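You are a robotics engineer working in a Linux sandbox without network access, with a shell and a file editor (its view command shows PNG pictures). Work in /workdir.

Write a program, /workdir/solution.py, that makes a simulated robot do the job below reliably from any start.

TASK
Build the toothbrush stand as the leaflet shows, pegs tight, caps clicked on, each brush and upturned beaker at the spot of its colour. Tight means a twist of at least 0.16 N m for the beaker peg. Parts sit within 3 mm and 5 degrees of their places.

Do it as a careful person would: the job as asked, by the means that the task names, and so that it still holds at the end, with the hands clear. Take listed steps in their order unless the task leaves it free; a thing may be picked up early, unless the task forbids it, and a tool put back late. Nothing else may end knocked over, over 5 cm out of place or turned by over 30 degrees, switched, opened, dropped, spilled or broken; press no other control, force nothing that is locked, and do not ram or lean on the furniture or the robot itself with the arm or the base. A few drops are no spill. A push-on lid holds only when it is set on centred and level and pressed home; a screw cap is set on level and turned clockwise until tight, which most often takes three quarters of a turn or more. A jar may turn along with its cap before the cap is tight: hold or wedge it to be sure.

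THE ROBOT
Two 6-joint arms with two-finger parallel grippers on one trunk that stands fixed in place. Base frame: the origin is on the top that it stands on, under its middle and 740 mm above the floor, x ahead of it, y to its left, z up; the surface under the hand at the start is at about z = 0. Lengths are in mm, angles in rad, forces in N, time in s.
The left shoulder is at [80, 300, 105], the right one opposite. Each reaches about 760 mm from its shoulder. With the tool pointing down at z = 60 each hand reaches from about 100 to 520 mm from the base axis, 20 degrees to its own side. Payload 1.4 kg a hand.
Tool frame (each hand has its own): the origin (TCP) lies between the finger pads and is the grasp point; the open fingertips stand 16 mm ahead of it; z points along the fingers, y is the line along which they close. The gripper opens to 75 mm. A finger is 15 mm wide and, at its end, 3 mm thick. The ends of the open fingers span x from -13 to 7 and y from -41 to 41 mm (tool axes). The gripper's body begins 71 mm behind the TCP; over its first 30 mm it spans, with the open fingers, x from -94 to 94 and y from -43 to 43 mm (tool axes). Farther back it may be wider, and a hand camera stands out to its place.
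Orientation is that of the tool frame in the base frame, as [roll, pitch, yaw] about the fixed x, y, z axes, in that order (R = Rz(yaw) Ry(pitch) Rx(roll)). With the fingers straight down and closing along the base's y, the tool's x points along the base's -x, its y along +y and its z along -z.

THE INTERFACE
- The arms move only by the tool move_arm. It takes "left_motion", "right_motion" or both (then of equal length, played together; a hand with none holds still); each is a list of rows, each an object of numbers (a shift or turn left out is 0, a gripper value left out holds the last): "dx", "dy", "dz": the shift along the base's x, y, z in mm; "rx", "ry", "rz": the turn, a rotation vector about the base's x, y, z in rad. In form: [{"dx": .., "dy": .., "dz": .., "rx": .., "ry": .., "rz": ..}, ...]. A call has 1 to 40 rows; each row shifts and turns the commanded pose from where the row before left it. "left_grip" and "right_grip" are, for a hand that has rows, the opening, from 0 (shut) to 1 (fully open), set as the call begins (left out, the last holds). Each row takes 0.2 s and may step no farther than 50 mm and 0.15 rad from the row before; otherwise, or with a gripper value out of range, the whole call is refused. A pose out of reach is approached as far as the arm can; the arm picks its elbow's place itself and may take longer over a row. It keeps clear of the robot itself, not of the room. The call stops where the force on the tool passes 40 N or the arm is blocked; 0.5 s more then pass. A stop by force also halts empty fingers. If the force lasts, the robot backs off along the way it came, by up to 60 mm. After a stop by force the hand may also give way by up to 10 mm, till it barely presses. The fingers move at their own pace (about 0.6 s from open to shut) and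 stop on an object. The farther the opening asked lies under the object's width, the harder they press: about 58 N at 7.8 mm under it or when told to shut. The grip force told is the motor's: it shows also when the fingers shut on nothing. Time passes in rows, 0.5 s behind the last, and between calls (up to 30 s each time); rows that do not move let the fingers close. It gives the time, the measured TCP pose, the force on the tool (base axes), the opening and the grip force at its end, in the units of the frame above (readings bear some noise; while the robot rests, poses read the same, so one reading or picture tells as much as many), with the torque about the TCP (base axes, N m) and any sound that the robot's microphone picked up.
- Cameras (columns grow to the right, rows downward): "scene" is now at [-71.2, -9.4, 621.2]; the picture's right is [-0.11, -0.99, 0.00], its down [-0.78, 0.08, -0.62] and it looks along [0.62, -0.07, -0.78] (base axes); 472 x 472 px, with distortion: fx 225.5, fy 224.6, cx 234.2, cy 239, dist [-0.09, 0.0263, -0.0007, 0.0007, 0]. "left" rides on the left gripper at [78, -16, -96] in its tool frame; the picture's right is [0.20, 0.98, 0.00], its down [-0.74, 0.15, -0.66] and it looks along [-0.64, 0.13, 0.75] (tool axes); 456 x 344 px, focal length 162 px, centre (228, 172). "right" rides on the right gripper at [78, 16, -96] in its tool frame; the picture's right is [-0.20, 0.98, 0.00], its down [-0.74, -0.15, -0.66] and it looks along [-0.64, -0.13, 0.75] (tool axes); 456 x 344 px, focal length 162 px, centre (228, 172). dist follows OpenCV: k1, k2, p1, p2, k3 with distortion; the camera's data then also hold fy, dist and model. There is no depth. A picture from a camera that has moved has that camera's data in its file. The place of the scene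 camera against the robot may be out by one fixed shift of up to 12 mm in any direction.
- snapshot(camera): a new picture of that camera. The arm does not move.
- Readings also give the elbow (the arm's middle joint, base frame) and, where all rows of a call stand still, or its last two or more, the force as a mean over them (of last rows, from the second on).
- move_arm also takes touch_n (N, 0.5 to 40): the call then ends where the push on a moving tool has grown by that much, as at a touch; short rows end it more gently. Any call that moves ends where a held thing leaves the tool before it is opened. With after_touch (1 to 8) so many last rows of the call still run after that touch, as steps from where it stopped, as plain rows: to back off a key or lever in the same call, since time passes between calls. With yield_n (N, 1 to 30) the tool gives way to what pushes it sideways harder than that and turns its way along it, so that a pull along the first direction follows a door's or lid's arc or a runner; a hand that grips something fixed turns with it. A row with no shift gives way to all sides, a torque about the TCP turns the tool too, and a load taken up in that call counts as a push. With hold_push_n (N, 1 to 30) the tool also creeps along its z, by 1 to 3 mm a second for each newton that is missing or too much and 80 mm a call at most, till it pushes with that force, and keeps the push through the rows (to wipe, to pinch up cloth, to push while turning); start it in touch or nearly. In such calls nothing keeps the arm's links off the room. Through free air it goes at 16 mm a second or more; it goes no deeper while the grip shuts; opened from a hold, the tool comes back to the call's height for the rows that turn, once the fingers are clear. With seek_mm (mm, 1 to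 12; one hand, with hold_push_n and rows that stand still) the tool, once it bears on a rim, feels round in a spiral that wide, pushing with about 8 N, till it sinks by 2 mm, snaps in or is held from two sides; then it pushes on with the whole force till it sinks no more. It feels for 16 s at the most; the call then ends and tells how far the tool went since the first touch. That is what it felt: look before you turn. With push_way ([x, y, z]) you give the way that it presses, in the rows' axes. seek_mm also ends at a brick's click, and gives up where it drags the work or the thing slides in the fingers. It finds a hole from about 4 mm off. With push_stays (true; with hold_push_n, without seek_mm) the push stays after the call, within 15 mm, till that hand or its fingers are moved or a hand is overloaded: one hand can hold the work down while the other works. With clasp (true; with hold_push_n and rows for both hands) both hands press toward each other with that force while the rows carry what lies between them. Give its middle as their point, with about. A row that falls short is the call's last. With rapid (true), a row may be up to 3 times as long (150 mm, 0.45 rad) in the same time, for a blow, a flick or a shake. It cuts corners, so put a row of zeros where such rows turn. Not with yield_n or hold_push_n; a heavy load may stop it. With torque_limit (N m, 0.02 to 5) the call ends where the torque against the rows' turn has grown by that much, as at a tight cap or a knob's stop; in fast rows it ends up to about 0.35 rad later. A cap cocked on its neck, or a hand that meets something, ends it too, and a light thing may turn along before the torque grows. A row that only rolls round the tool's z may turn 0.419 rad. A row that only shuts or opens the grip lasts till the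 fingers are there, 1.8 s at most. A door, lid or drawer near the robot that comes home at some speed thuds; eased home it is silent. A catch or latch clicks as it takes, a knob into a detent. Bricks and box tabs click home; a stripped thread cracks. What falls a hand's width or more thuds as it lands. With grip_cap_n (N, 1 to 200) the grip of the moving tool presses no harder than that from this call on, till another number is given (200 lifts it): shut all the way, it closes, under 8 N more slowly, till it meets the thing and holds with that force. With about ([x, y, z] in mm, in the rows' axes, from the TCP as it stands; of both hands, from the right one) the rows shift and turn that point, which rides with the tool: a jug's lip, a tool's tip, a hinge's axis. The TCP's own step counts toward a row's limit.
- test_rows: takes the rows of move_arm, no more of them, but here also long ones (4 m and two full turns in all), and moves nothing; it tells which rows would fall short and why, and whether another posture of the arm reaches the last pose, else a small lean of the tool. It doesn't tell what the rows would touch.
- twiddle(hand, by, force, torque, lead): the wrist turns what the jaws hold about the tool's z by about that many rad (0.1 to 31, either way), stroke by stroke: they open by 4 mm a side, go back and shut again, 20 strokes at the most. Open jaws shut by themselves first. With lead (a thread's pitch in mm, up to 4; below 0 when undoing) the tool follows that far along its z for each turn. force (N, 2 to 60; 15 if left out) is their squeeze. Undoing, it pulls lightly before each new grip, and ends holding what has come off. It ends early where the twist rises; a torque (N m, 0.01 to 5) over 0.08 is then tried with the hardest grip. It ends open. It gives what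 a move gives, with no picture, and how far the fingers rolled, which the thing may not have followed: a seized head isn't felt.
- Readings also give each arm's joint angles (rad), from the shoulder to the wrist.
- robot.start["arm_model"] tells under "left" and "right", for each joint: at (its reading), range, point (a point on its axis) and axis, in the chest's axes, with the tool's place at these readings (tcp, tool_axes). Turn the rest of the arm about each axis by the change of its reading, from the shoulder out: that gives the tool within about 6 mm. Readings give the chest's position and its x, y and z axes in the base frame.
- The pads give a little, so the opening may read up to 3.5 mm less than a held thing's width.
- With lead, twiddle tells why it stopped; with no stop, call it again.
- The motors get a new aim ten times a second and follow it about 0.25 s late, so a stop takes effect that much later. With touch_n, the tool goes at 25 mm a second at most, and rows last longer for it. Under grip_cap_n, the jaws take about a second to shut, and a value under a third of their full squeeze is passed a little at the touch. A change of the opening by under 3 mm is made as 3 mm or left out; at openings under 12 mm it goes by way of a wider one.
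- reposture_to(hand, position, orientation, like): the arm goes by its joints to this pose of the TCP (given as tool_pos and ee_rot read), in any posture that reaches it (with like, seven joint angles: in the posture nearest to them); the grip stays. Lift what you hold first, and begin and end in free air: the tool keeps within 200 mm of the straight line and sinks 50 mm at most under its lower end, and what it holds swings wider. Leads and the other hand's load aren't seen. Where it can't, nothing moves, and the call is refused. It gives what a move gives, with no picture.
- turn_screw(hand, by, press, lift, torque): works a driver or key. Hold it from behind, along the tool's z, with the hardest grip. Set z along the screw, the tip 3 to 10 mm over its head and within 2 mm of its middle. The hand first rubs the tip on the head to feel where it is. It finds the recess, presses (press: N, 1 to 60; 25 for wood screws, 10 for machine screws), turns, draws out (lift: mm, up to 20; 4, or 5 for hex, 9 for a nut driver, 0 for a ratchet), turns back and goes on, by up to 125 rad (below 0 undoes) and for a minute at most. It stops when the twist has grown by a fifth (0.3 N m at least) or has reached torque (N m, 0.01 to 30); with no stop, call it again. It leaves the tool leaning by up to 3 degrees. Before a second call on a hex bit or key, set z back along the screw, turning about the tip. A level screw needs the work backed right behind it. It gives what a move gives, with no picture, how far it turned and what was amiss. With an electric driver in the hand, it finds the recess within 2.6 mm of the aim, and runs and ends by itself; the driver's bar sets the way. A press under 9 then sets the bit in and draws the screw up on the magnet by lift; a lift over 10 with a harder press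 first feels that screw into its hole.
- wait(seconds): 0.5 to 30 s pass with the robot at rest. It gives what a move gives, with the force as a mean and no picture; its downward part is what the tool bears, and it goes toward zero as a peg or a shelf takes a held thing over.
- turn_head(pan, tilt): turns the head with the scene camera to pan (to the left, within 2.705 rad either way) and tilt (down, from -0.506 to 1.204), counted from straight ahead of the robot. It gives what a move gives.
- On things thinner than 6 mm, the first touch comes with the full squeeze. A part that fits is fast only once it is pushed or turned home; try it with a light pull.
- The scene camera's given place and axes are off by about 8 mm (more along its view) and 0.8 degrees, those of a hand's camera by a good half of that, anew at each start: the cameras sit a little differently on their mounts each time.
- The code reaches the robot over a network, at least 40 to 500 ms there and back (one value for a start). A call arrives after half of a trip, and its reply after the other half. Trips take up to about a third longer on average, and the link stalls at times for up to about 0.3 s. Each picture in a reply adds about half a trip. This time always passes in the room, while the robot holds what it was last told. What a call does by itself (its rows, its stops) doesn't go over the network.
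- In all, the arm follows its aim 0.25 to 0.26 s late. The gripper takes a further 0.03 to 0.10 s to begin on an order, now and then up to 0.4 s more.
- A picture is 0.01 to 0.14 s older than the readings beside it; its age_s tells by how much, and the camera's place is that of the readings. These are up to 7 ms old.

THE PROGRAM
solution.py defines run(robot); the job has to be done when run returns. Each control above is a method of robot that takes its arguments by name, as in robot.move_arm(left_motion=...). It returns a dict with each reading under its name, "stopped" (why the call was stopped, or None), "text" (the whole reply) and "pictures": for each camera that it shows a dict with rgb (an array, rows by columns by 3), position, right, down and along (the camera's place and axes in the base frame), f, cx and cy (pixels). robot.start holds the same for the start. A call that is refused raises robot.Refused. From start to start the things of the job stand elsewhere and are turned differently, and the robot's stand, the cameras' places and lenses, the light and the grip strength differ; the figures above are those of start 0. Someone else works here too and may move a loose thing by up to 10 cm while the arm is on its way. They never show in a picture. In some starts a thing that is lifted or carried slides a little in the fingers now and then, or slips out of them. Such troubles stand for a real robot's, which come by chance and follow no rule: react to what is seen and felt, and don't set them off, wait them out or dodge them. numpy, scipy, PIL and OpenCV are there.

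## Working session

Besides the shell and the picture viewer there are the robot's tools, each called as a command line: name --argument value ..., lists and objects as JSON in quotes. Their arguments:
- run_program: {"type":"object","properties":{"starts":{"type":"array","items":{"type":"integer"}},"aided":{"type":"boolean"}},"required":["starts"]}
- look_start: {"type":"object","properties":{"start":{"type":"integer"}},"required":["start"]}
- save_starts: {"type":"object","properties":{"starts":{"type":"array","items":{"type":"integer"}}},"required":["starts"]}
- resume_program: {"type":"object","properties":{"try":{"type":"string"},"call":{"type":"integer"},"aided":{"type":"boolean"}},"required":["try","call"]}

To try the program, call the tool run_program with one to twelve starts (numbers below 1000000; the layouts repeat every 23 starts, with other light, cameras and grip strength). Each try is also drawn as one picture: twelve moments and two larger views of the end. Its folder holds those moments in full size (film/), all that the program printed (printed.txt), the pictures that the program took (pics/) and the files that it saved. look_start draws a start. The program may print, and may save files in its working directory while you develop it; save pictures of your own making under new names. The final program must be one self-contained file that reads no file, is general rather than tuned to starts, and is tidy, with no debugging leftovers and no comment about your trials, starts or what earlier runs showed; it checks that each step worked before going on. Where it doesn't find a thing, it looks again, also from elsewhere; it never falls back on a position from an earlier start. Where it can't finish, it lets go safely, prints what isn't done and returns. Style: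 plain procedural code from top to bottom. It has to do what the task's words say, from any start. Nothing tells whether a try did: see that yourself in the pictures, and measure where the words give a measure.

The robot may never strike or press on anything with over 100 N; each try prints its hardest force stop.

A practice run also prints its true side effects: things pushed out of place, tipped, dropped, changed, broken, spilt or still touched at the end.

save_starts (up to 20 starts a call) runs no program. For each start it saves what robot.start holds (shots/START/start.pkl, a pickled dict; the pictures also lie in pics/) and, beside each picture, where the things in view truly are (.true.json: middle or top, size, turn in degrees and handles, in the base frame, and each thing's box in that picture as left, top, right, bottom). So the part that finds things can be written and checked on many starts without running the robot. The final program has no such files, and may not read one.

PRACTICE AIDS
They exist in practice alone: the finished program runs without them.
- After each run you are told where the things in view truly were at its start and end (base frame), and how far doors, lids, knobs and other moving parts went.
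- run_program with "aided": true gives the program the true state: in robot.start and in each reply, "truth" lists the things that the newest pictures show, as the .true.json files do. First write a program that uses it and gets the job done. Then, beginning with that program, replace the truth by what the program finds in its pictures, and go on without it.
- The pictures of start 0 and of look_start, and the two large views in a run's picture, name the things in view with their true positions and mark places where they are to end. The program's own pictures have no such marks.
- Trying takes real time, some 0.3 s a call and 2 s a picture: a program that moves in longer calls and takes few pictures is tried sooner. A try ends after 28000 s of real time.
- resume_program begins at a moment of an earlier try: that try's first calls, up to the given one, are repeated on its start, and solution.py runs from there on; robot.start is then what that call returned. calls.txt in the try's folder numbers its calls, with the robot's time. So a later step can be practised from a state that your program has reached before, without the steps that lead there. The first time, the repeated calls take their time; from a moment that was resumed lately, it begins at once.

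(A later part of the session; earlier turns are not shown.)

run_program --starts '[12,9,10,18]'

```text
start 12: the program ran to its end; ended at 1673 s after 775 calls; force stops 0; side effects: none; picture: runs/028_start12/film.png
truly, at the start (base frame, mm): drip dish middle [146.0, 59.0, 10.0], turned 74.0 degrees; brush bridge middle [408.0, 19.0, 6.0], turned 129.0 degrees; bamboo post middle [378.0, 243.0, 65.0], turned -90.0 degrees; bamboo post middle [378.0, 187.0, 65.0], turned -90.0 degrees; green beaker middle [262.0, -456.0, 43.0], turned -160.0 degrees; orange beaker middle [269.0, -319.0, 43.0], turned 57.0 degrees; red toothbrush middle [365.0, -355.0, 97.0], turned -90.0 degrees; yellow toothbrush middle [368.0, -432.0, 97.0], turned -105.0 degrees; pink toothbrush middle [365.0, -315.0, 97.0], turned -90.0 degrees; black toothbrush middle [365.0, -395.0, 97.0], turned -90.0 degrees; post cap middle [246.0, 159.0, 9.0], turned -158.0 degrees; beaker peg middle [262.0, 337.0, 16.0], turned 60.0 degrees; post cap middle [139.0, 174.0, 9.0], turned -72.0 degrees; beaker peg middle [495.0, 300.0, 16.0], turned 130.0 degrees; mouthwash bottle middle [703.0, 470.0, 107.0], turned -95.0 degrees; lid middle [703.0, 470.0, 202.0], turned -95.0 degrees
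truly, at the end (base frame, mm): drip dish middle [258.0, -60.0, 24.0], turned 90.0 degrees; brush bridge middle [254.0, -60.0, 106.0], turned 90.0 degrees; bamboo post middle [256.0, -146.0, 65.0], turned -180.0 degrees; bamboo post middle [256.0, 26.0, 65.0], turned -90.0 degrees; green beaker middle [257.0, 85.0, 76.0], turned -25.0 degrees; orange beaker middle [256.0, -205.0, 76.0], turned 36.0 degrees; red toothbrush middle [253.0, -5.0, 101.0], turned -75.0 degrees; yellow toothbrush middle [248.0, -43.0, 109.0], turned -85.0 degrees; pink toothbrush middle [248.0, -81.0, 109.0], turned -86.0 degrees; black toothbrush middle [248.0, -117.0, 109.0], turned -79.0 degrees; post cap middle [253.0, -146.0, 121.0], turned -7.0 degrees; post cap middle [253.0, 26.0, 121.0], turned -147.0 degrees; stand foot middle [258.0, -60.0, 16.0], turned -90.0 degrees; leaflet middle [656.0, -163.0, 133.0], turned -90.0 degrees
truly, parts that move: shower gel bottle flip lid turns from 0 (shut) to 150 (open) degrees: -0 at the start, -0 to -0 on the way, -0 at the end
1 t=246
move cap dark left tilt 0 cost 7.2 [270.  28. 113.] t=246
clicked True -2.5
move cap dark right tilt -7 cost 7.5 [ 271. -144.  112.] t=285
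clicked True -2.4
move peg white left tilt 98 cost 21.2 [133. 184.  14.] t=337
move peg white left tilt 60 cost 14.8 [420. 100.   0.] t=386
move peg white left tilt 0 cost 8.4 [269.  87.  21.] t=418
move peg white left tilt 60 cost 14.9 [ 390. -170.    0.] t=607
move peg white right tilt 0 cost 8.3 [ 271. -203.   20.] t=656
move beaker green right tilt 22 cost 6.6 [270.  87.  33.] t=827
placed beaker green [-1.1 -0.2  0.5] 0.004 yaw -1.83 q 0.96 t=886
move beaker orange right tilt 15 cost 6.8 [ 271. -203.   32.] t=894
placed beaker orange [-1.   0.2  0.5] 0.012 yaw -2.10 q 0.99 t=951
move brush pink right tilt 52 cost 8.6 [270. -76.  17.] t=958
placed brush pink [-1.7  0.3 -0.4] 0.010 yaw -0.01 q 0.91 t=1029
move brush red right tilt 52 cost 9.5 [269.  -4.  18.] t=1035
placed brush red [-0.2  2.6 -0.7] 0.004 yaw -0.03 q 0.90 t=1113
placed brush red [ 0.2  2.5 -0.7] 0.005 yaw -0.03 q 0.97 t=1121
Setback: the brush does not sit right
move brush red right tilt 30 cost 10.4 [270.  -4.  18.] t=1121
placed brush red [ 1.9  1.7 -0.3] 0.007 yaw 0.02 q 0.93 t=1172
placed brush red [ 1.4  2.3 -0.6] 0.007 yaw 0.02 q 0.92 t=1189
Setback: the brush does not sit right
move brush red left tilt 30 cost 9.9 [270.  -4.  18.] t=1189
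placed brush red [ 0.5 -2.1 -0.2] 0.003 yaw 0.05 q 0.97 t=1235
placed brush red [ 0.7 -2.  -0.1] 0.004 yaw 0.04 q 0.90 t=1251
move brush dark right tilt 60 cost 10.5 [ 270. -112.   17.] t=1256
placed brush dark [ 0.2 -0.1 -0.8] 0.007 yaw 0.01 q 0.94 t=1327
move brush yellow right tilt 52 cost 8.8 [270. -40.  17.] t=1335
placed brush yellow [-0.5  1.3 -1.1] 0.008 yaw -0.04 q 0.86 t=1403
placed beaker green [-0.4 -0.1  0.5] 0.004 yaw -1.80 q 0.88 t=1429
placed beaker orange [-1.4  0.4  0.7] 0.008 yaw -2.15 q 0.97 t=1429
placed brush red [-2.2  2.5 -2.1] 0.059 yaw 0.00 q 0.88 t=1429
placed brush red [-2.   2.3 -2.1] 0.060 yaw 0.00 q 0.86 t=1432
Setback: the brush does not sit right
move brush red left tilt 52 cost 11.0 [270.  -4.  17.] t=1432
placed brush red [-5.9 -3.8 -5.1] 0.134 yaw -0.01 q 0.78 t=1498
Setback: the brush does not sit right
move brush red left tilt 52 cost 12.8 [270.  -4.  18.] t=1521
Setback: the brush is not where it was
Setback: no way to take the brush to its place
Setback: no way to take the brush to its place
Setback: no way to take the brush to its place
ABORT
END t=1665 cpu=239

start 9: the program ran to its end; ended at 1610 s after 798 calls; force stops 0; side effects: none; picture: runs/028_start9/film.png
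truly, at the start (base frame, mm): drip dish middle [367.0, 149.0, 10.0], turned -22.0 degrees; brush bridge middle [247.0, 7.0, 6.0], turned -171.0 degrees; bamboo post middle [510.0, 329.0, 65.0], turned -135.0 degrees; bamboo post middle [470.0, 289.0, 65.0], turned -135.0 degrees; green beaker middle [-112.0, 25.0, 43.0], turned 156.0 degrees; orange beaker middle [-67.0, 242.0, 43.0], turned -65.0 degrees; red toothbrush middle [78.0, -85.0, 97.0], turned -135.0 degrees; yellow toothbrush middle [21.0, -141.0, 97.0], turned -135.0 degrees; pink toothbrush middle [106.0, -57.0, 97.0], turned -135.0 degrees; black toothbrush middle [49.0, -113.0, 97.0], turned -135.0 degrees; post cap middle [287.0, 467.0, 9.0], turned -41.0 degrees; beaker peg middle [323.0, 548.0, 16.0], turned -85.0 degrees; post cap middle [350.0, 455.0, 9.0], turned 167.0 degrees; beaker peg middle [565.0, 480.0, 16.0], turned 176.0 degrees; shower gel bottle middle [151.0, -490.0, 88.0], turned -130.0 degrees; leaflet middle [475.0, -62.0, 133.0], turned -138.0 degrees
truly, at the end (base frame, mm): drip dish middle [210.0, 201.0, 24.0], turned 45.0 degrees; brush bridge middle [211.0, 201.0, 106.0], turned -135.0 degrees; bamboo post middle [271.0, 261.0, 65.0], turned 135.0 degrees; bamboo post middle [149.0, 139.0, 65.0], turned -45.0 degrees; green beaker middle [312.0, 302.0, 76.0], turned -62.0 degrees; orange beaker middle [108.0, 98.0, 76.0], turned -52.0 degrees; red toothbrush middle [245.0, 241.0, 110.0], turned -137.0 degrees; yellow toothbrush middle [222.0, 220.0, 109.0], turned -156.0 degrees; pink toothbrush middle [194.0, 192.0, 110.0], turned -141.0 degrees; black toothbrush middle [170.0, 162.0, 103.0], turned -120.0 degrees; post cap middle [150.0, 140.0, 121.0], turned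 -115.0 degrees; post cap middle [271.0, 261.0, 121.0], turned 141.0 degrees; stand foot middle [210.0, 200.0, 16.0], turned -135.0 degrees; leaflet middle [475.0, -62.0, 133.0], turned -138.0 degrees
truly, parts that move: shower gel bottle flip lid turns from 0 (shut) to 150 (open) degrees: -0 at the start, -0 to -0 on the way, -0 at the end
he fingers did not close on the beaker
move beaker green left tilt 38 cost 7.4 [293. 307.  32.] t=883
placed beaker green [-0.8 -1.   1. ] 0.001 yaw -0.26 q 1.00 t=938
move brush pink right tilt 52 cost 9.0 [178. 191.  18.] t=946
placed brush pink [-0.6 -0.8 -0.2] 0.009 yaw -0.01 q 0.82 t=1014
move brush red left tilt -15 cost 17.2 [ 89. -55.   5.] t=1014
move brush red right tilt 68 cost 10.2 [228. 243.  19.] t=1141
placed brush red [-0.  -1.4 -0.8] 0.011 yaw 0.02 q 0.83 t=1196
move brush dark left tilt -15 cost 15.4 [ 89. -55.   6.] t=1196
moved brush [  32. -113.   94.] [  31. -111.   95.]
move brush dark right tilt 45 cost 9.4 [152. 166.  18.] t=1256
placed brush dark [ 1.2 -0.3 -0.1] 0.004 yaw 0.02 q 0.83 t=1334
move brush yellow left tilt -15 cost 15.2 [ 89. -55.   6.] t=1334
move brush yellow right tilt 68 cost 9.8 [204. 217.  18.] t=1403
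placed brush yellow [ 0.8 -2.3 -1. ] 0.007 yaw 0.12 q 0.91 t=1467
placed brush yellow [ 0.6 -3.2 -1. ] 0.008 yaw 0.10 q 0.73 t=1472
Setback: the brush does not sit right
move brush yellow right tilt 60 cost 12.6 [203. 217.  18.] t=1472
placed brush yellow [ 0.1 -2.  -0.8] 0.003 yaw -0.09 q 0.86 t=1505
placed beaker green [-0.6 -0.   0.4] 0.029 yaw -0.26 q 0.83 t=1510
placed beaker orange [-0.6  0.8  1.6] 0.005 yaw 3.11 q 0.95 t=1510
placed brush red [-1.   2.3 -1.1] 0.013 yaw -0.07 q 0.76 t=1510
placed brush red [-1.5  2.9 -1. ] 0.006 yaw -0.07 q 0.72 t=1514
Setback: the brush does not sit right
move brush red right tilt 68 cost 13.8 [228. 243.  18.] t=1514
placed brush red [ 0.2 -0.4 -0.1] 0.019 yaw 0.10 q 0.84 t=1542
placed beaker green [-1.4 -0.5  0.6] 0.018 yaw -0.29 q 0.94 t=1547
placed beaker orange [-1.5  0.3  1.4] 0.009 yaw 3.08 q 0.98 t=1547
placed brush red [ 0.9 -0.3 -0.3] 0.017 yaw 0.10 q 0.92 t=1547
placed brush yellow [ 2.5 -1.2 -2.6] 0.013 yaw -0.15 q 0.95 t=1547
placed brush yellow [-0.2 -0.8 -3. ] 0.016 yaw -0.13 q 0.69 t=1551
placed brush pink [ 0.7  0.5 -3. ] 0.017 yaw -0.13 q 0.80 t=1551
placed brush dark [ 0.4  2.8 -1.8] 0.013 yaw -0.25 q 1.00 t=1551
placed brush dark [-0.2  3.6 -1.7] 0.012 yaw -0.23 q 0.90 t=1555
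Setback: the brush does not sit right
move brush dark right tilt 52 cost 10.5 [153. 166.  18.] t=1555
placed brush dark [-0.8 -3.4 -1.7] 0.166 yaw 0.06 q 0.81 t=1596
placed brush dark [-1.5 -9.2 -1.8] 0.084 yaw 0.31 q 0.91 t=1601
Setback: the brush does not sit right
Setback: no way to take the brush to its place
Setback: no way to take the brush to its place
ABORT
END t=1601 cpu=262

start 10: the program ran to its end; ended at 988 s after 490 calls; force stops 0; side effects: stand green is still touched; picture: runs/028_start10/film.png
truly, at the start (base frame, mm): drip dish middle [445.0, -20.0, 10.0], turned -15.0 degrees; brush bridge middle [411.0, -185.0, 6.0], turned -57.0 degrees; bamboo post middle [378.0, 193.0, 65.0], turned -90.0 degrees; bamboo post middle [378.0, 137.0, 65.0], turned -90.0 degrees; green beaker middle [169.0, -499.0, 43.0], turned 54.0 degrees; orange beaker middle [202.0, -404.0, 43.0], turned 148.0 degrees; red toothbrush middle [365.0, -405.0, 97.0], turned -90.0 degrees; yellow toothbrush middle [365.0, -485.0, 97.0], turned -90.0 degrees; pink toothbrush middle [365.0, -365.0, 97.0], turned -90.0 degrees; black toothbrush middle [365.0, -445.0, 97.0], turned -90.0 degrees; post cap middle [355.0, 48.0, 9.0], turned 99.0 degrees; beaker peg middle [357.0, 321.0, 16.0], turned 150.0 degrees; post cap middle [259.0, 126.0, 9.0], turned -150.0 degrees; beaker peg middle [336.0, 213.0, 16.0], turned 43.0 degrees; mouthwash bottle middle [703.0, 420.0, 107.0], turned -95.0 degrees; lid middle [703.0, 420.0, 202.0], turned -95.0 degrees
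truly, at the end (base frame, mm): drip dish middle [258.0, -109.0, 24.0], turned 90.0 degrees; brush bridge middle [258.0, -109.0, 106.0], turned 90.0 degrees; bamboo post middle [258.0, -195.0, 65.0], turned 180.0 degrees; bamboo post middle [258.0, -23.0, 65.0], turned -90.0 degrees; green beaker middle [261.0, 43.0, 177.0], turned -80.0 degrees; orange beaker middle [202.0, -404.0, 43.0], turned 148.0 degrees; red toothbrush middle [365.0, -405.0, 97.0], turned -90.0 degrees; yellow toothbrush middle [365.0, -485.0, 97.0], turned -90.0 degrees; pink toothbrush middle [365.0, -365.0, 97.0], turned -90.0 degrees; post cap middle [258.0, -195.0, 121.0], turned 25.0 degrees; beaker peg middle [258.0, 36.0, 68.0], turned 175.0 degrees; post cap middle [258.0, -23.0, 121.0], turned 125.0 degrees; beaker peg middle [258.0, -254.0, 68.0], turned 180.0 degrees; stand foot middle [258.0, -109.0, 16.0], turned -90.0 degrees; leaflet middle [639.0, -134.0, 133.0], turned -92.0 degrees
back 570.8289610215962
move dish white right tilt 7 cost 7.5 [ 240. -107.   15.] t=70
placed dish white [-0.   0.8  0. ] 0.005 yaw 0.00 q 0.94 t=111
move post wood left tilt 0 cost 5.6 [240. -21.   8.] t=111
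placed post wood [-0.   0.1 -0.1] 0.003 yaw -0.02 q 0.96 t=156
move post wood left tilt 30 cost 6.1 [ 241. -193.    8.] t=156
placed post wood [0.2 0.3 0.1] 0.003 yaw -1.56 q 1.00 t=195
move bridge wood right tilt 0 cost 6.6 [ 241. -108.  101.] t=195
placed bridge wood [-0.1 -0.5 -0.2] 0.002 yaw 3.14 q 0.96 t=256
move cap dark right tilt 0 cost 7.2 [240. -22. 113.] t=256
clicked True -2.8
move cap dark right tilt 0 cost 7.3 [ 241. -194.  113.] t=300
clicked True -1.6
move peg white right tilt -52 cost 14.7 [360. -80.   0.] t=336
move peg white right tilt 0 cost 8.1 [ 241. -253.   21.] t=382
move peg white left tilt 68 cost 14.5 [ 420. -230.    0.] t=552
move peg white right tilt 0 cost 8.1 [240.  38.  21.] t=598
move beaker green right tilt 7 cost 6.3 [239.  39.  33.] t=763
Setback: could not bring the beaker over its place
Setback: could not bring the beaker over its place
move beaker green right tilt 7 cost 6.3 [240.  39.  33.] t=833
Setback: could not bring the beaker over its place
Setback: could not bring the beaker over its place
move beaker green right tilt 7 cost 6.3 [240.  39.  33.] t=888
Setback: could not bring the beaker over its place
Setback: could not bring the beaker over its place
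move beaker green right tilt 7 cost 6.3 [240.  39.  33.] t=947
Setback: could not bring the beaker over its place
Setback: could not bring the beaker over its place
ABORT
END t=988 cpu=118

start 18: the program ran to its end; ended at 1731 s after 777 calls; force stops 0; side effects: none; picture: runs/028_start18/film.png
truly, at the start (base frame, mm): drip dish middle [388.0, 57.0, 10.0], turned 135.0 degrees; brush bridge middle [422.0, -157.0, 6.0], turned -111.0 degrees; bamboo post middle [378.0, 243.0, 65.0], turned -90.0 degrees; bamboo post middle [378.0, 187.0, 65.0], turned -90.0 degrees; green beaker middle [222.0, -486.0, 43.0], turned 76.0 degrees; orange beaker middle [223.0, -314.0, 43.0], turned -94.0 degrees; red toothbrush middle [365.0, -355.0, 97.0], turned -90.0 degrees; yellow toothbrush middle [365.0, -435.0, 97.0], turned -90.0 degrees; pink toothbrush middle [365.0, -315.0, 97.0], turned -90.0 degrees; black toothbrush middle [365.0, -395.0, 97.0], turned -90.0 degrees; post cap middle [170.0, 216.0, 9.0], turned -23.0 degrees; beaker peg middle [168.0, 311.0, 16.0], turned 66.0 degrees; post cap middle [298.0, 158.0, 9.0], turned 76.0 degrees; beaker peg middle [409.0, 360.0, 16.0], turned -50.0 degrees; stand foot middle [258.0, -60.0, 16.0], turned -90.0 degrees; leaflet middle [622.0, 32.0, 133.0], turned -93.0 degrees
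truly, at the end (base frame, mm): drip dish middle [259.0, -60.0, 24.0], turned 90.0 degrees; brush bridge middle [259.0, -60.0, 106.0], turned -90.0 degrees; bamboo post middle [258.0, -146.0, 65.0], turned 180.0 degrees; bamboo post middle [259.0, 26.0, 65.0], turned -90.0 degrees; green beaker middle [257.0, 85.0, 76.0], turned -142.0 degrees; orange beaker middle [257.0, -205.0, 76.0], turned 22.0 degrees; red toothbrush middle [254.0, -6.0, 110.0], turned -89.0 degrees; yellow toothbrush middle [253.0, -39.0, 109.0], turned -91.0 degrees; pink toothbrush middle [255.0, -78.0, 110.0], turned -88.0 degrees; black toothbrush middle [255.0, -114.0, 110.0], turned -90.0 degrees; post cap middle [259.0, 26.0, 121.0], turned 25.0 degrees; post cap middle [258.0, -146.0, 121.0], turned -5.0 degrees
truly, parts that move: shower gel bottle flip lid turns from 0 (shut) to 150 (open) degrees: -0 at the start, -0 to -0 on the way, -0 at the end
9. -110.   48.] [ 149. -111.   47.]
Setback: the peg lies elsewhere than thought
move peg white left tilt 0 cost 8.5 [264.  83.  20.] t=749
Setback: the fingers did not close on the peg
move peg white left tilt 0 cost 8.5 [264.  83.  20.] t=774
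move beaker orange right tilt 15 cost 6.5 [ 262. -208.   32.] t=949
placed beaker orange [-0.9  0.5  0.6] 0.003 yaw -0.25 q 0.98 t=1015
move beaker green right tilt 22 cost 6.5 [264.  83.  32.] t=1023
placed beaker green [-0.8  0.4  0.8] 0.002 yaw 2.89 q 0.92 t=1112
move brush yellow right tilt 60 cost 8.6 [263. -45.  17.] t=1118
placed brush yellow [-1.3 -0.3 -0.8] 0.009 yaw 0.38 q 0.95 t=1186
placed brush yellow [-2.   0.7 -1. ] 0.006 yaw 0.36 q 0.88 t=1206
Setback: the brush does not sit right
move brush yellow right tilt 30 cost 7.9 [263. -45.  17.] t=1206
placed brush yellow [ 0.   0.3 -0.5] 0.001 yaw -0.04 q 0.88 t=1271
move brush pink right tilt 52 cost 9.2 [263. -81.  17.] t=1282
placed brush pink [-5.5 -0.2 -0.3] 0.006 yaw 0.01 q 0.90 t=1348
placed brush pink [-1.9  0.6 -0.9] 0.004 yaw 0.01 q 0.92 t=1366
move brush red right tilt 52 cost 9.7 [263.  -9.  17.] t=1372
placed brush red [-1.1  0.4 -1.1] 0.007 yaw -0.03 q 0.84 t=1449
move brush dark right tilt 52 cost 8.9 [ 263. -117.   18.] t=1456
placed brush dark [-0.5 -0.4 -0.3] 0.004 yaw -0.00 q 0.95 t=1525
placed beaker green [-0.5 -0.1  0.3] 0.007 yaw 2.84 q 0.93 t=1551
placed beaker orange [-0.6  0.8  0.7] 0.003 yaw -0.23 q 1.00 t=1551
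placed brush red [-0.5  0.9 -2.3] 0.006 yaw -0.04 q 0.93 t=1551
placed brush yellow [-0.2 -0.2 -3.9] 0.008 yaw -0.12 q 0.91 t=1551
placed brush yellow [-0.6 -0.2 -3.9] 0.012 yaw -0.12 q 0.85 t=1555
Setback: the brush does not sit right
move brush yellow right tilt 68 cost 12.4 [263. -45.  17.] t=1555
placed brush yellow [-2.   2.4 -1.3] 0.028 yaw -0.03 q 0.97 t=1623
placed brush yellow [-1.9  2.5 -1.3] 0.031 yaw 0.01 q 0.85 t=1635
Setback: the brush does not sit right
move brush yellow right tilt 52 cost 11.3 [263. -45.  17.] t=1635
placed brush yellow [-1.5  3.  -0.9] 0.045 yaw -0.02 q 0.93 t=1696
placed beaker green [-0.5 -0.   0.2] 0.005 yaw 2.90 q 0.97 t=1726
placed beaker orange [-0.7  0.7  0.5] 0.003 yaw -0.19 q 1.00 t=1726
placed brush red [-0.2  0.6 -2.8] 0.004 yaw -0.03 q 0.96 t=1726
placed brush yellow [-1.8  2.6 -1.2] 0.044 yaw -0.06 q 0.71 t=1726
placed brush pink [-0.2 -0.1 -2.9] 0.007 yaw 0.02 q 0.77 t=1726
placed brush dark [ 0.5 -0.3 -2. ] 0.007 yaw -0.02 q 0.90 t=1726
The stand is built.
END t=1731 cpu=212
```

```bash
cd /workdir; ls runs/028_start12 | grep -v "^st_\|^cp_"; ls runs/028_start12/film; for s in 12 9 10 18; do echo "== $s"; grep -c . runs/028_start$s/log.txt; grep "Setback" runs/028_start$s/log.txt | sort | uniq -c; done
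```

```text
calls.txt
film
film.png
glides.txt
log.txt
pics
printed.txt
solution.py
00_0s.png
01_76s.png
02_301s.png
03_552s.png
04_820s.png
05_1093s.png
06_1409s.png
07_1522s.png
08_1562s.png
09_1612s.png
10_1667s.png
11_1673s.png
== 12
754
      3 Setback: no way to take the brush to its place
      4 Setback: the brush does not sit right
      1 Setback: the brush is not where it was
== 9
837
      2 Setback: no way to take the brush to its place
      4 Setback: the brush does not sit right
      1 Setback: the fingers did not close on the beaker
      1 Setback: the peg slipped out of the fingers
== 10
399
      8 Setback: could not bring the beaker over its place
== 18
738
      3 Setback: the brush does not sit right
      1 Setback: the fingers did not close on the peg
      1 Setback: the peg lies elsewhere than thought
```

View /workdir/runs/028_start12/film.png

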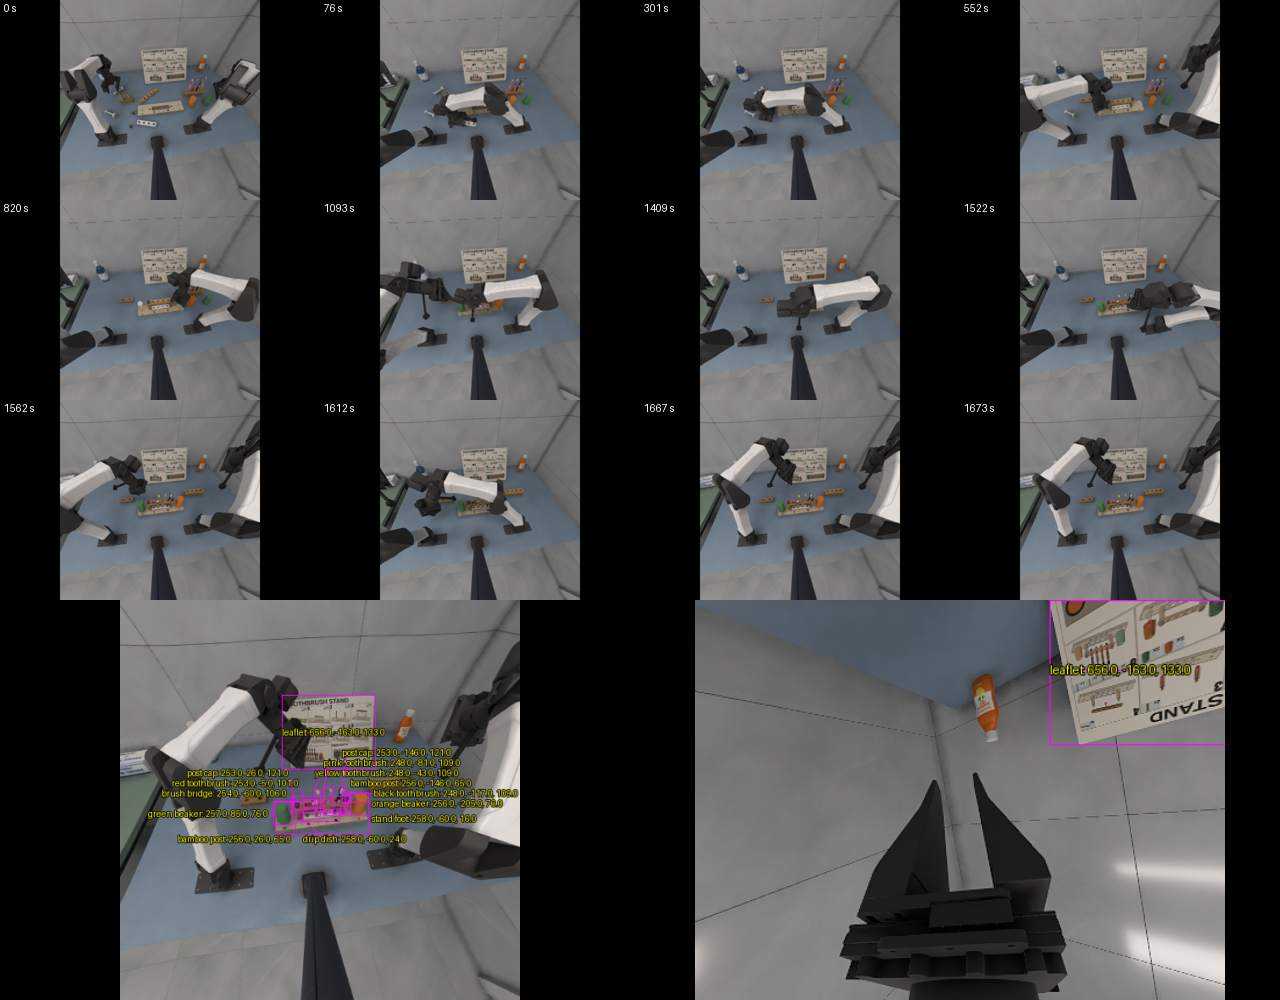

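```bash
cd /workdir; awk '/move brush red right tilt 52/,0' runs/028_start12/log.txt | grep -v "look scene\|^==" | sed 's/leaf[!0-9/]* //; s/rack[!0-9/]* //; s/hold[!0-9/]* //' | cut -c1-150 | awk 'NR<=62 || /t=1[4-6]/ || p; /move brush red left tilt 52 cost 11/{p=1}' | head -135
```

```text
move brush red right tilt 52 cost 9.5 [269.  -4.  18.] t=1035
#472  look right brus9/2 brus9/1 brus10/1
#474  look right brus6/2 brus9/0 brus10/1
    reach [ 0.2 -1.1 -0.2]
    gap 10.7 55.2
#478  look right brus9/1 brus9/0 brus8/0
    held [ 0.698 -0.199 -0.339 -0.001 -0.     0.01 ] 10.8
#480  look right brus8/1 brus8/1 brus10/0 brid9/1 beak9/0 cap10/2 cap9/0
    held [ 0.695 -0.231 -0.406  0.004 -0.004  0.015] 10.8
    watch 29 options, worth 1.91 [120. 197. 275.]
#483  look left foot9/2 post9/0 post10/0 brus10/2 brus7/1 brid9/1 dish10/0 beak10/0 beak10/0 cap10/1
#484  look right brus8/1 brus9/0 brid9/0 beak10/1 cap10/2 cap9/0
    held [ 0.833 -0.167 -1.145  0.006 -0.011  0.016] 10.9
    peck [ -0.9   0.1  86.1  -3.3 -11.3   5.3] [-0.  0.  2.] t=1070
#487  look left foot9/1 post9/0 post9/0 brus7/1 brus8/0 brid9/1 dish9/0 beak9/0 beak9/0 cap10/0
#488  look right foot7/2 post9/0 post8/1 brus8/0 brus8/1 brus9/0 brid9/1 dish9/1 beak9/1 beak10/0 cap8/2 cap9/1
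    held [ 0.844 -0.155 -0.965  0.006 -0.012  0.017] 10.8
    peck [-1.  -1.4  7.  -0.2 -4.7  4.8] [0. 1. 3.] t=1078
#491  look left foot9/1 post9/0 post9/0 brus7/0 brus8/0 brid10/0 dish9/0 beak9/0 beak9/0 cap9/0
#492  look right foot6/1 post9/0 post8/0 brus8/1 brus9/1 brus10/0 brid9/1 dish9/0 beak9/1 beak10/0 cap9/1 cap10/1
    held [ 0.809 -0.153 -1.012  0.005 -0.01   0.017] 10.8
    centre [-0.9  1.5 -0. ] [-1.4 -1.6 -1.   3.3 -2.3  2.8] [1. 0. 3.] t=1084
#494  look left foot9/1 post9/0 post!8/0 brus10/1 brus7/0 brid8/0 dish10/0 beak9/0 beak10/0 cap9/0
#495  look right foot7/1 post9/1 post8/0 brus7/0 brus9/2 brus9/0 brid8/2 dish9/0 beak8/1 beak9/1 cap8/2 cap10/0
    held [ 0.802 -0.135 -0.955  0.005 -0.01   0.017] 10.8
          seen [ 1.3  0.4 -0. ] [-0.3  0.5 -1.6  3.6 -3.4 -2.2] [1. 0. 3.] t=1084
    centre [0.1 1.2 0. ] [-1.2 -0.8  0.4 -2.5 -2.8  6.2] [ 1. -1.  2.] t=1088
#497  look left foot9/1 post8/0 post9/0 brus9/0 brus!7/0 brid9/0 dish9/0 beak10/1 beak9/0 cap10/0
#498  look right foot7/1 post9/0 post8/0 brus8/0 brus9/2 brus10/0 brid8/1 dish9/0 beak8/1 beak10/0 cap8/1 cap10/0
    held [ 0.81  -0.136 -0.985  0.004 -0.011  0.016] 10.8
          seen [0.7 1.2 0. ] [-1.2 -0.1  0.1 -1.6 -2.4  4.6] [ 1. -1.  2.] t=1088
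    centre [ 1.3  0.5 -0. ] [-0.4  0.5 -0.9 -2.4 -3.5  1. ] [-0.  1.  2.] t=1092
#500  look left foot9/1 post10/0 post10/0 brus9/1 brus7/0 brid9/0 dish9/0 beak9/0 beak9/0 cap9/0
#501  look right foot7/1 post9/0 post8/0 brus7/0 brus9/2 brus10/0 brid8/1 dish9/0 beak8/1 beak9/0 cap8/1 cap10/0
    held [ 0.853 -0.121 -1.145  0.004 -0.01   0.016] 10.8
          seen [ 1.4  0.1 -0. ] [-0.   0.5 -1.2 -4.4 -2.4  0.2] [-0.  1.  2.] t=1092
    centre [-2.2  2.4 -0. ] [-2.5 -3.  -0.4  1.9  5.2  3.4] [-1.  0.  2.] t=1097
#503  look left foot9/1 post8/0 post9/0 brus9/0 brus9/0 brid9/0 dish9/0 beak10/0 beak9/0 cap10/1
#504    shifted cap [-0.77 -0.89  0.73  0.04  0.01  0.  ]
    shifted post [-1.29  0.11  0.08  0.02  0.   -0.01]
    shifted bridge [-0.78 -1.46  0.52  0.    0.    0.01]
  look right foot7/3 post9/0 post9/0 brus8/0 brus8/1 brus10/0 brid8/0 dish9/1 beak8/4 beak9/1 cap9/2 cap10/0
    held [ 0.852 -0.115 -1.03   0.004 -0.009  0.015] 10.8
          seen [-1.   1.6 -0. ] [-1.6 -1.8 -0.7  1.1  3.8  1.8] [-1.  0.  2.] t=1097
    centre [ 1.8 -2.1  0. ] [ 2.1  1.   0.7 -0.9 -4.6  3.4] [1. 0. 2.] t=1101
#506  look left foot9/1 post9/0 post9/0 brus9/0 brus7/0 brid9/2 dish9/0 beak9/0 beak9/0 cap9/0
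#507  look right foot7/2 post9/1 post8/0 brus8/0 brus8/1 brus10/0 brid8/1 dish9/0 beak8/1 beak10/0 cap8/1 cap10/0
    held [ 0.859 -0.116 -1.048  0.004 -0.011  0.016] 10.8
          seen [ 2.2 -1.2  0. ] [ 1.3  1.4  0.1  0.5 -2.2  0.8] [1. 0. 2.] t=1101
    centre [-1.6  2.1 -0. ] [-2.1 -2.4 -0.1 -3.1 -4.5 10.2] [1. 0. 2.] t=1105
#509  look left foot9/0 post9/0 post10/0 brus8/0 brus7/1 brid9/0 dish9/1 beak10/0 beak9/0 cap10/0
#510  look right foot8/1 post9/0 post8/0 brus7/0 brus9/3 brus10/0 brid8/1 dish9/2 beak8/1 beak9/1 cap9/1 cap10/1
    held [ 0.891 -0.114 -1.047  0.004 -0.012  0.016] 10.8
          seen [ 0.3  0.7 -0. ] [-0.7 -0.5 -0.4  0.1 -5.7  4.8] [1. 0. 2.] t=1105
#514    shifted brush [-6.15 -3.36  2.9  -0.01 -0.01  0.02]
  look left foot9/0 post9/0 post10/0 brus9/1 brus8/1 brid9/0 dish9/1 beak9/0 beak10/0 cap10/0
#515  look right foot9/0 post9/0 post10/0 brus8/1 brus9/1 brus10/0 brid9/1 dish10/2 beak9/1 beak10/0 cap8/0 cap!5/0
placed brush red [-0.2  2.6 -0.7] 0.004 yaw -0.03 q 0.90 t=1113
#518  look right foot9/2 post9/0 post9/0 brus9/0 brus8/1 brid9/0 dish9/2 beak9/0 beak9/1 cap10/0 cap10/0
placed brush red [ 0.2  2.5 -0.7] 0.005 yaw -0.03 q 0.97 t=1121
Setback: the brush does not sit right
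move brush red right tilt 30 cost 10.4 [270.  -4.  18.] t=1121
placed brush yellow [-0.5  1.3 -1.1] 0.008 yaw -0.04 q 0.86 t=1403
placed beaker green [-0.4 -0.1  0.5] 0.004 yaw -1.80 q 0.88 t=1429
placed beaker orange [-1.4  0.4  0.7] 0.008 yaw -2.15 q 0.97 t=1429
placed brush red [-2.2  2.5 -2.1] 0.059 yaw 0.00 q 0.88 t=1429
placed brush red [-2.   2.3 -2.1] 0.060 yaw 0.00 q 0.86 t=1432
move brush red left tilt 52 cost 11.0 [270.  -4.  17.] t=1432
#682  look left foot7/1 post9/0 post10/0 brus8/1 brus8/0 brus8/1 brus9/0 brid8/0 dish9/1 beak9/1 beak10/1 cap7/1
#684    shifted cap [-5.2   1.5   0.24 -0.02  0.01 -0.  ]
  look left foot9/1 post10/0 post10/0 brus8/0 brus9/1 brus9/0 brus8/0 brid7/0 dish10/1 beak9/1 beak10/1 cap8/1
    reach [-0.9 -1.3 -2.1]
    gap 13.0 54.5
    watch 89 options, worth 1.92 [ 75. -72. 232.]
#689    shifted brush [-14.95   1.79  -1.55   0.07   0.14   0.01]
    shifted cap [ 5.45 -1.56 -0.27  0.01 -0.    0.  ]
  look right foot7/0 post8/0 post9/1 brus9/2 brus9/1 brus8/1 brus8/1 brid9/0 dish8/1 beak9/1 beak9/1 cap10/1 cap9/1
#690  look left foot8/1 post9/1 post10/0 brus!4/5 brus8/2 brus10/0 brus9/0 brid9/1 dish8/1 beak9/0 beak9/1 cap9/1
    held [ 4.366 -0.092  1.285 -0.001  0.145 -0.02 ] 13.0
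    centre [13.5  1.9  0. ] [-1.8 13.1  3.2 34.5 -8.6 20.2] [4. 2. 7.] t=1464
#692    shifted bridge [-0.28  1.7   0.22 -0.02  0.   -0.01]
  look right foot7/1 post9/0 post9/0 brus9/1 brus9/1 brus9/2 brus8/0 brid9/1 dish9/2 beak9/1 beak9/1 cap10/2 cap10/1
#693    shifted brush [ 40.64 -28.95  -0.07  -0.23  -0.34  -0.01]
    shifted cap [-4.83  2.56 -0.34 -0.02  0.01 -0.  ]
    shifted post [-2.21  0.84 -0.   -0.02  0.01  0.  ]
  look left foot8/0 post10/1 post10/1 brus6/3 brus9/1 brus9/1 brus10/0 brid8/1 dish8/0 beak7/0 beak10/1 cap9/1
    held [ 9.938 -0.798 11.914  0.033 -0.253 -0.048] 13.0
          seen [-14.7 -37.2   0. ] [  40.4  -17.6    3.9 -202.4 -334.8   -2.5] [4. 2. 7.] t=1464
    centre [ -3.5 -14.2   0. ] [ 14.6  -4.3   2.5  -4.6 -42.9  -8.4] [-1. -2.  2.] t=1469
#695    shifted bridge [-1.11 -2.12  0.39  0.01  0.    0.01]
    shifted cap [-1.59 -0.52 -0.19  0.01 -0.01 -0.  ]
  look right foot7/0 post9/2 post9/1 brus!0/1 brus9/1 brus8/0 brus8/0 brid8/0 dish9/0 beak9/1 beak9/1 cap9/2 cap10/0
#696    shifted cap [ 2.96 -2.8   0.06 -0.02 -0.05 -0.  ]
    shifted post [ 0.09 -0.51 -0.03  0.01 -0.01  0.01]
  look left foot9/1 post10/0 brus!4/2 brus9/0 brus9/1 brus7/0 brid8/1 dish8/1 beak9/0 beak9/0 cap9/2
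    held [ 9.916 -0.796 11.932  0.033 -0.253 -0.048] 13.0
          seen [ -3.9 -13.7   0. ] [ 14.1  -4.8   2.1  -3.6 -41.5 -10.8] [-1. -2.  2.] t=1469
    centre [ 1.5 -9.8  0. ] [ 10.2   0.7   0.1   5.2 -35.6 -12.7] [-1. -1.  2.] t=1474
#698    shifted bridge [-3.26  4.04  2.75 -0.02 -0.03  0.01]
    shifted brush [-0.53 -1.7   3.3   0.   -0.01  0.02]
    shifted cap [-4.43  2.22  0.2   0.02 -0.   -0.  ]
    shifted post [-2.34  1.39  0.1   0.06 -0.01 -0.02]
  look right foot7/0 post9/1 post9/2 brus!0/1 brus9/1 brus!2/2 brus!2/3 brid8/4 dish9/1 beak9/0 beak9/1 cap10/1 cap!1/1
#699    shifted cap [ 0.93 -0.18 -0.12 -0.03 -0.08 -0.  ]
  look left foot10/1 post10/1 brus!4/3 brid8/2 dish7/1 beak9/0 beak9/1 cap9/3
    held [ 9.91  -0.795 11.929  0.033 -0.253 -0.048] 13.0
          seen [ 1.3 -9.3  0. ] [  9.7   0.5   0.1   3.2 -35.5 -10.7] [-1. -1.  2.] t=1474
    centre [ 2.5 -9.   0. ] [  9.3   1.8   2.1  12.8 -36.9 -16.2] [-0. -1.  1.] t=1479
#701    shifted bridge [-1.05  0.18  1.51 -0.   -0.01  0.  ]
    shifted brush [ 0.98 -3.33  3.01 -0.01 -0.02 -0.02]
  look right foot8/1 post8/1 post9/1 brus!0/1 brus9/1 brus!1/4 brus!2/4 brid8/2 dish9/0 beak9/1 beak10/1 cap10/2 cap!0/0
#702  look left foot9/2 post9/1 brus!5/3 brid7/0 dish6/1 beak9/0 beak9/0 cap9/2
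    held [ 9.894 -0.795 11.942  0.033 -0.253 -0.048] 13.0
          seen [ 2.  -8.8  0. ] [  9.2   1.2   1.8  11.4 -37.  -15.3] [-0. -1.  1.] t=1479
    centre [ 0.7 -9.6  0. ] [ 10.1  -0.    1.4   9.6 -42.8 -13. ] [-1. -2.  2.] t=1484
#704  look right foot7/0 post8/0 post9/0 brus!0/1 brus9/0 brus!2/3 brus!2/3 brid8/1 dish9/1 beak9/0 beak10/1 cap10/1 cap!1/0
#705  look left foot9/0 post10/0 brus!4/3 brid7/1 dish7/1 beak10/0 beak9/0 cap9/1
    held [ 9.896 -0.795 11.943  0.033 -0.253 -0.048] 13.0
          seen [ 1.4 -9.   0. ] [  9.5   0.6   1.1  11.6 -41.1 -14.5] [-1. -2.  2.] t=1484
    centre [ 1.1 -9.6 -0. ] [ 10.    0.3  -0.5  12.7 -43.3 -18.8] [ 0. -3.  2.] t=1490
#707    shifted bridge [ 0.22 -1.62 -0.26  0.01  0.   -0.01]
  look right foot7/0 post9/0 post9/0 brus!0/2 brus9/0 brus!1/3 brus!1/3 brid8/0 dish10/1 beak9/1 beak9/1 cap10/1 cap!0/1
#708    shifted cap [ 0.73 -1.34 -0.47 -0.   -0.    0.  ]
    shifted brush [14.31 -1.81 -6.77 -0.04  0.   -0.01]
  look left foot9/0 post10/1 brus!4/2 brus10/1 brus7/3 brid8/1 dish7/1 beak9/0 beak9/0 cap9/0
    held [ 9.896 -0.795 11.94   0.033 -0.253 -0.048] 13.0
          seen [ 1.1 -9.1 -0. ] [  9.6   0.4  -0.9  12.6 -43.6 -18.9] [ 0. -3.  2.] t=1490
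#712    shifted brush [-2.67 -6.03  2.08  0.02  0.05  0.04]
    shifted brush [ 0.17 -4.99  0.31  0.02  0.04  0.01]
    shifted brush [-3.36 -4.43 -0.75  0.07  0.05  0.17]
    shifted cap [ 5.59 -3.09 -0.85  0.01  0.02 -0.  ]
  look right foot7/0 post8/1 post!2/2 brus!0/3 brus8/2 brus6/2 brus8/3 brid!2/2 dish9/1 beak9/0 beak9/1 cap8/1 cap!3/1
#713  look left foot8/1 brus7/2 brus9/3 brus7/2 brid!2/5 dish7/0 beak9/0 beak9/0 cap10/2
placed brush red [-5.9 -3.8 -5.1] 0.134 yaw -0.01 q 0.78 t=1498
#717    shifted brush [ 3.25  1.15  0.13  0.02 -0.04  0.04]
```

```bash
cd /workdir; awk '/t=1547/,0' runs/028_start9/log.txt | grep -v "look scene\|^==" | sed 's/leaf[!0-9/]* //; s/rack[!0-9/]* //; s/hold[!0-9/]* //; s/beak[!0-9/]* //g; s/post[!0-9/]* //g' | cut -c1-140 | head -64
```

```text
placed beaker green [-1.4 -0.5  0.6] 0.018 yaw -0.29 q 0.94 t=1547
placed beaker orange [-1.5  0.3  1.4] 0.009 yaw 3.08 q 0.98 t=1547
placed brush red [ 0.9 -0.3 -0.3] 0.017 yaw 0.10 q 0.92 t=1547
placed brush yellow [ 2.5 -1.2 -2.6] 0.013 yaw -0.15 q 0.95 t=1547
#767  look right foot7/2 brus7/1 brus6/1 brus8/2 brus10/0 brid9/1 dish8/1 beak9/2
placed brush yellow [-0.2 -0.8 -3. ] 0.016 yaw -0.13 q 0.69 t=1551
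placed brush pink [ 0.7  0.5 -3. ] 0.017 yaw -0.13 q 0.80 t=1551
placed brush dark [ 0.4  2.8 -1.8] 0.013 yaw -0.25 q 1.00 t=1551
#769  look right foot6/2 brus!6/1 brus6/2 brus8/2 brus9/1 brid9/1 dish9/1 beak9/2
placed brush dark [-0.2  3.6 -1.7] 0.012 yaw -0.23 q 0.90 t=1555
Setback: the brush does not sit right
move brush dark right tilt 52 cost 10.5 [153. 166.  18.] t=1555
#772  look right foot7/3 brus7/1 brus10/1 brid9/1 cap6/2
#774  look right foot9/1 brus8/0 brid7/1 cap6/1
    reach [-0.7 -1.3 -0.5]
    gap 12.6 59.8
#778    shifted brush [-19.46 -17.68  -1.83  -0.16   0.18   0.  ]
    shifted brush [ 4.69  0.96  1.56 -0.06 -0.    0.01]
    shifted dish [ 1.29 -0.22 -0.39  0.01  0.01 -0.  ]
  look right foot8/3 brus!5/0 brus8/3 brus6/2 brus8/2 brid7/1 dish8/0 cap6/2
    held [ 4.043  0.293  2.191 -0.029 -0.228  0.035] 12.6
    centre [5.5 4.4 0. ] [-7.1 -0.1  6.6 -4.3 16.5 -5.2] [2. 2. 8.] t=1574
#780    shifted bridge [ 1.87  0.19 -0.05 -0.    0.    0.  ]
  look right foot8/2 brus8/1 brus7/1 brus9/1 brid7/0 dish7/1 cap!5/3
    held [ 5.235  0.527  1.35  -0.032 -0.217  0.038] 12.6
          seen [4.7 4.4 0. ] [-6.5 -0.6  6.7 -8.   8.7 -6.7] [2. 2. 8.] t=1574
    centre [4.3 3.3 0. ] [-5.6 -0.1  6.2 -4.7 18.1 -6.7] [1. 2. 8.] t=1577
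#782    shifted cap [ 0.42  2.22 -0.13 -0.06  0.02  0.  ]
  look right foot8/1 brus8/0 brus8/0 brus8/1 brid7/2 dish7/1 cap6/3
    held [ 5.224  0.64   1.435 -0.033 -0.215  0.034] 12.6
          seen [4.7 4.4 0. ] [-6.7 -0.7  6.1 -5.  19.  -3. ] [1. 2. 8.] t=1577
    centre [5.4 3.1 0. ] [ -6.3   0.8   5.5   1.3  25.1 -12.3] [1. 3. 9.] t=1580
#784  look right foot8/2 brus8/1 brus9/0 brus6/0 brid8/1 dish6/1 cap7/2
    held [ 5.172  0.708  1.501 -0.033 -0.217  0.032] 12.6
          seen [5.1 4.7 0. ] [ -7.2  -0.5   5.6  -2.2  27.  -11.2] [1. 3. 9.] t=1580
    centre [5.2 1.6 0. ] [ -5.1   1.7   4.5  -2.1  24.5 -15. ] [1. 1. 5.] t=1584
#786    shifted cap [-1.36  0.84  0.12 -0.03 -0.02 -0.  ]
    shifted bridge [ 1.16  1.68  0.71 -0.02  0.01 -0.  ]
  look right foot8/1 brus6/2 brus!6/0 brus7/1 brid8/1 dish8/1 cap7/1
    held [ 4.36   0.615  1.519 -0.038 -0.172  0.038] 12.6
          seen [ 3.7 -1.2  0. ] [ -1.6   2.8   4.9  12.1 -15.9 -18.9] [1. 1. 5.] t=1584
    centre [ 2.9 -1.3  0. ] [-1.3  2.1  5.7  1.5 20.7 -9.6] [2. 1. 7.] t=1587
#788    shifted cap [-0.38  3.73  0.91 -0.01  0.01  0.  ]
    shifted bridge [ 2.31  0.44  2.43 -0.01  0.03  0.  ]
  look right foot8/1 brus8/2 brus7/1 brus6/0 brid7/3 dish8/1 cap7/1
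    held [ 3.896  0.541  1.546 -0.046 -0.133  0.041] 12.6
          seen [ 1.4 -3.8  0. ] [  1.9   3.    5.7  13.6 -15.7  -7.3] [2. 1. 7.] t=1587
    centre [ 2.  -1.5  0. ] [ -0.6   1.7   8.    2.5  22.7 -16.1] [2. 1. 9.] t=1590
#790    shifted cap [ 1.8  -1.5  -0.31 -0.02  0.    0.  ]
    shifted bridge [-0.16 -1.31  0.4   0.01  0.    0.  ]
  look right foot9/1 brus7/0 brus7/0 brus8/2 brid7/0 dish7/0 cap6/1
    held [ 4.539  0.614  1.634 -0.042 -0.142  0.043] 12.6
          seen [2.4 0.4 0. ] [ -2.3   0.5   7.8  -4.   33.  -19.2] [2. 1. 9.] t=1590
#794    shifted brush [ -4.88  12.34 -11.82   0.17   0.02   0.09]
    shifted cap [-0.39 -6.07 -0.92  0.05  0.01 -0.  ]
    shifted brush [11.1   2.63  2.91  0.    0.04 -0.02]
  look right foot6/1 brus!2/0 brus7/2 brus8/4 brid!5/3 dish9/2 cap9/2
placed brush dark [-0.8 -3.4 -1.7] 0.166 yaw 0.06 q 0.81 t=1596
#796    shifted brush [ 8.74 -2.93  1.74 -0.08 -0.02  0.24]
  look right foot!4/2 brus!3/1 brus8/2 brus9/4 brid!5/3 dish8/1 cap10/1
placed brush dark [-1.5 -9.2 -1.8] 0.084 yaw 0.31 q 0.91 t=1601
Setback: the brush does not sit right
Setback: no way to take the brush to its place
Setback: no way to take the brush to its place
```

```bash
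cd /workdir; awk '/move beaker green/,0' runs/028_start10/log.txt | grep -v "look scene\|^==" | sed 's/leaf[!0-9/]* //; s/rack[!0-9/]* //; s/hold[!0-9/]* //; s/brus[!0-9/]* //g; s/post[!0-9/]* //g' | cut -c1-140 | head -24; cd dev; N=$(awk '/move beaker green/,0' ../runs/028_start10/log.txt | grep -o "^#[0-9]*" | tr -d '#' | sed -n '3p;4p;5p;6p' | tr '\n' ' '); echo $N; OMP_NUM_THREADS=1 python st.py 028_start10 $N
```

```text
move beaker green right tilt 7 cost 6.3 [239.  39.  33.] t=763
#352  look right beak9/2 beak9/1
#354  look right beak9/1 beak7/0
    reach [-2.4  1.3  0.3]
    reach [-0.3  0.3 -1.4]
    gap 48.5 12.7
#360  look right beak9/1 beak8/1
    held [-0.34   0.021 -1.143 -0.002  0.002  0.   ] 48.5
#363    shifted beaker [ 0.63  0.58 -6.6   0.01 -0.02 -0.01]
  look right foot8/0 brid9/2 beak9/1 peg8/0 cap8/1
    held [0.013 0.092 5.408 0.007 0.021 0.012] 47.9
#365  look right foot8/1 brid9/1 beak9/0 peg7/1 cap8/1
    held [0.079 0.14  5.419 0.009 0.02  0.018] 47.9
#367  look right foot8/0 brid10/1 beak9/0 peg8/0 cap8/1
    held [0.098 0.161 5.427 0.01  0.02  0.023] 47.9
#369  look right foot8/0 brid10/1 beak9/0 peg7/0 cap8/0
    held [0.12  0.175 5.422 0.011 0.019 0.027] 47.9
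Setback: could not bring the beaker over its place
#372  look right foot8/0 brid9/0 beak9/0 peg9/0 cap7/1
    held [0.12  0.19  5.43  0.011 0.019 0.03 ] 47.9
#374  look right foot9/1 brid10/0 beak9/0 peg9/0 cap7/0
    held [0.137 0.202 5.426 0.012 0.018 0.032] 47.9
#376  look right foot8/0 brid10/0 beak9/0 peg8/0 cap7/0
    held [0.146 0.209 5.423 0.012 0.018 0.035] 47.9
360 363 365 367
  look right rack10/2 beak9/1 beak8/1
    shifted beaker [ 0.63  0.58 -6.6   0.01 -0.02 -0.01]
  look right foot8/0 leaf9/3 brid9/2 beak9/1 peg8/0 cap8/1
  look right foot8/1 leaf8/2 brid9/1 beak9/0 peg7/1 cap8/1
  look right foot8/0 leaf8/2 brid10/1 beak9/0 peg8/0 cap8/1
```

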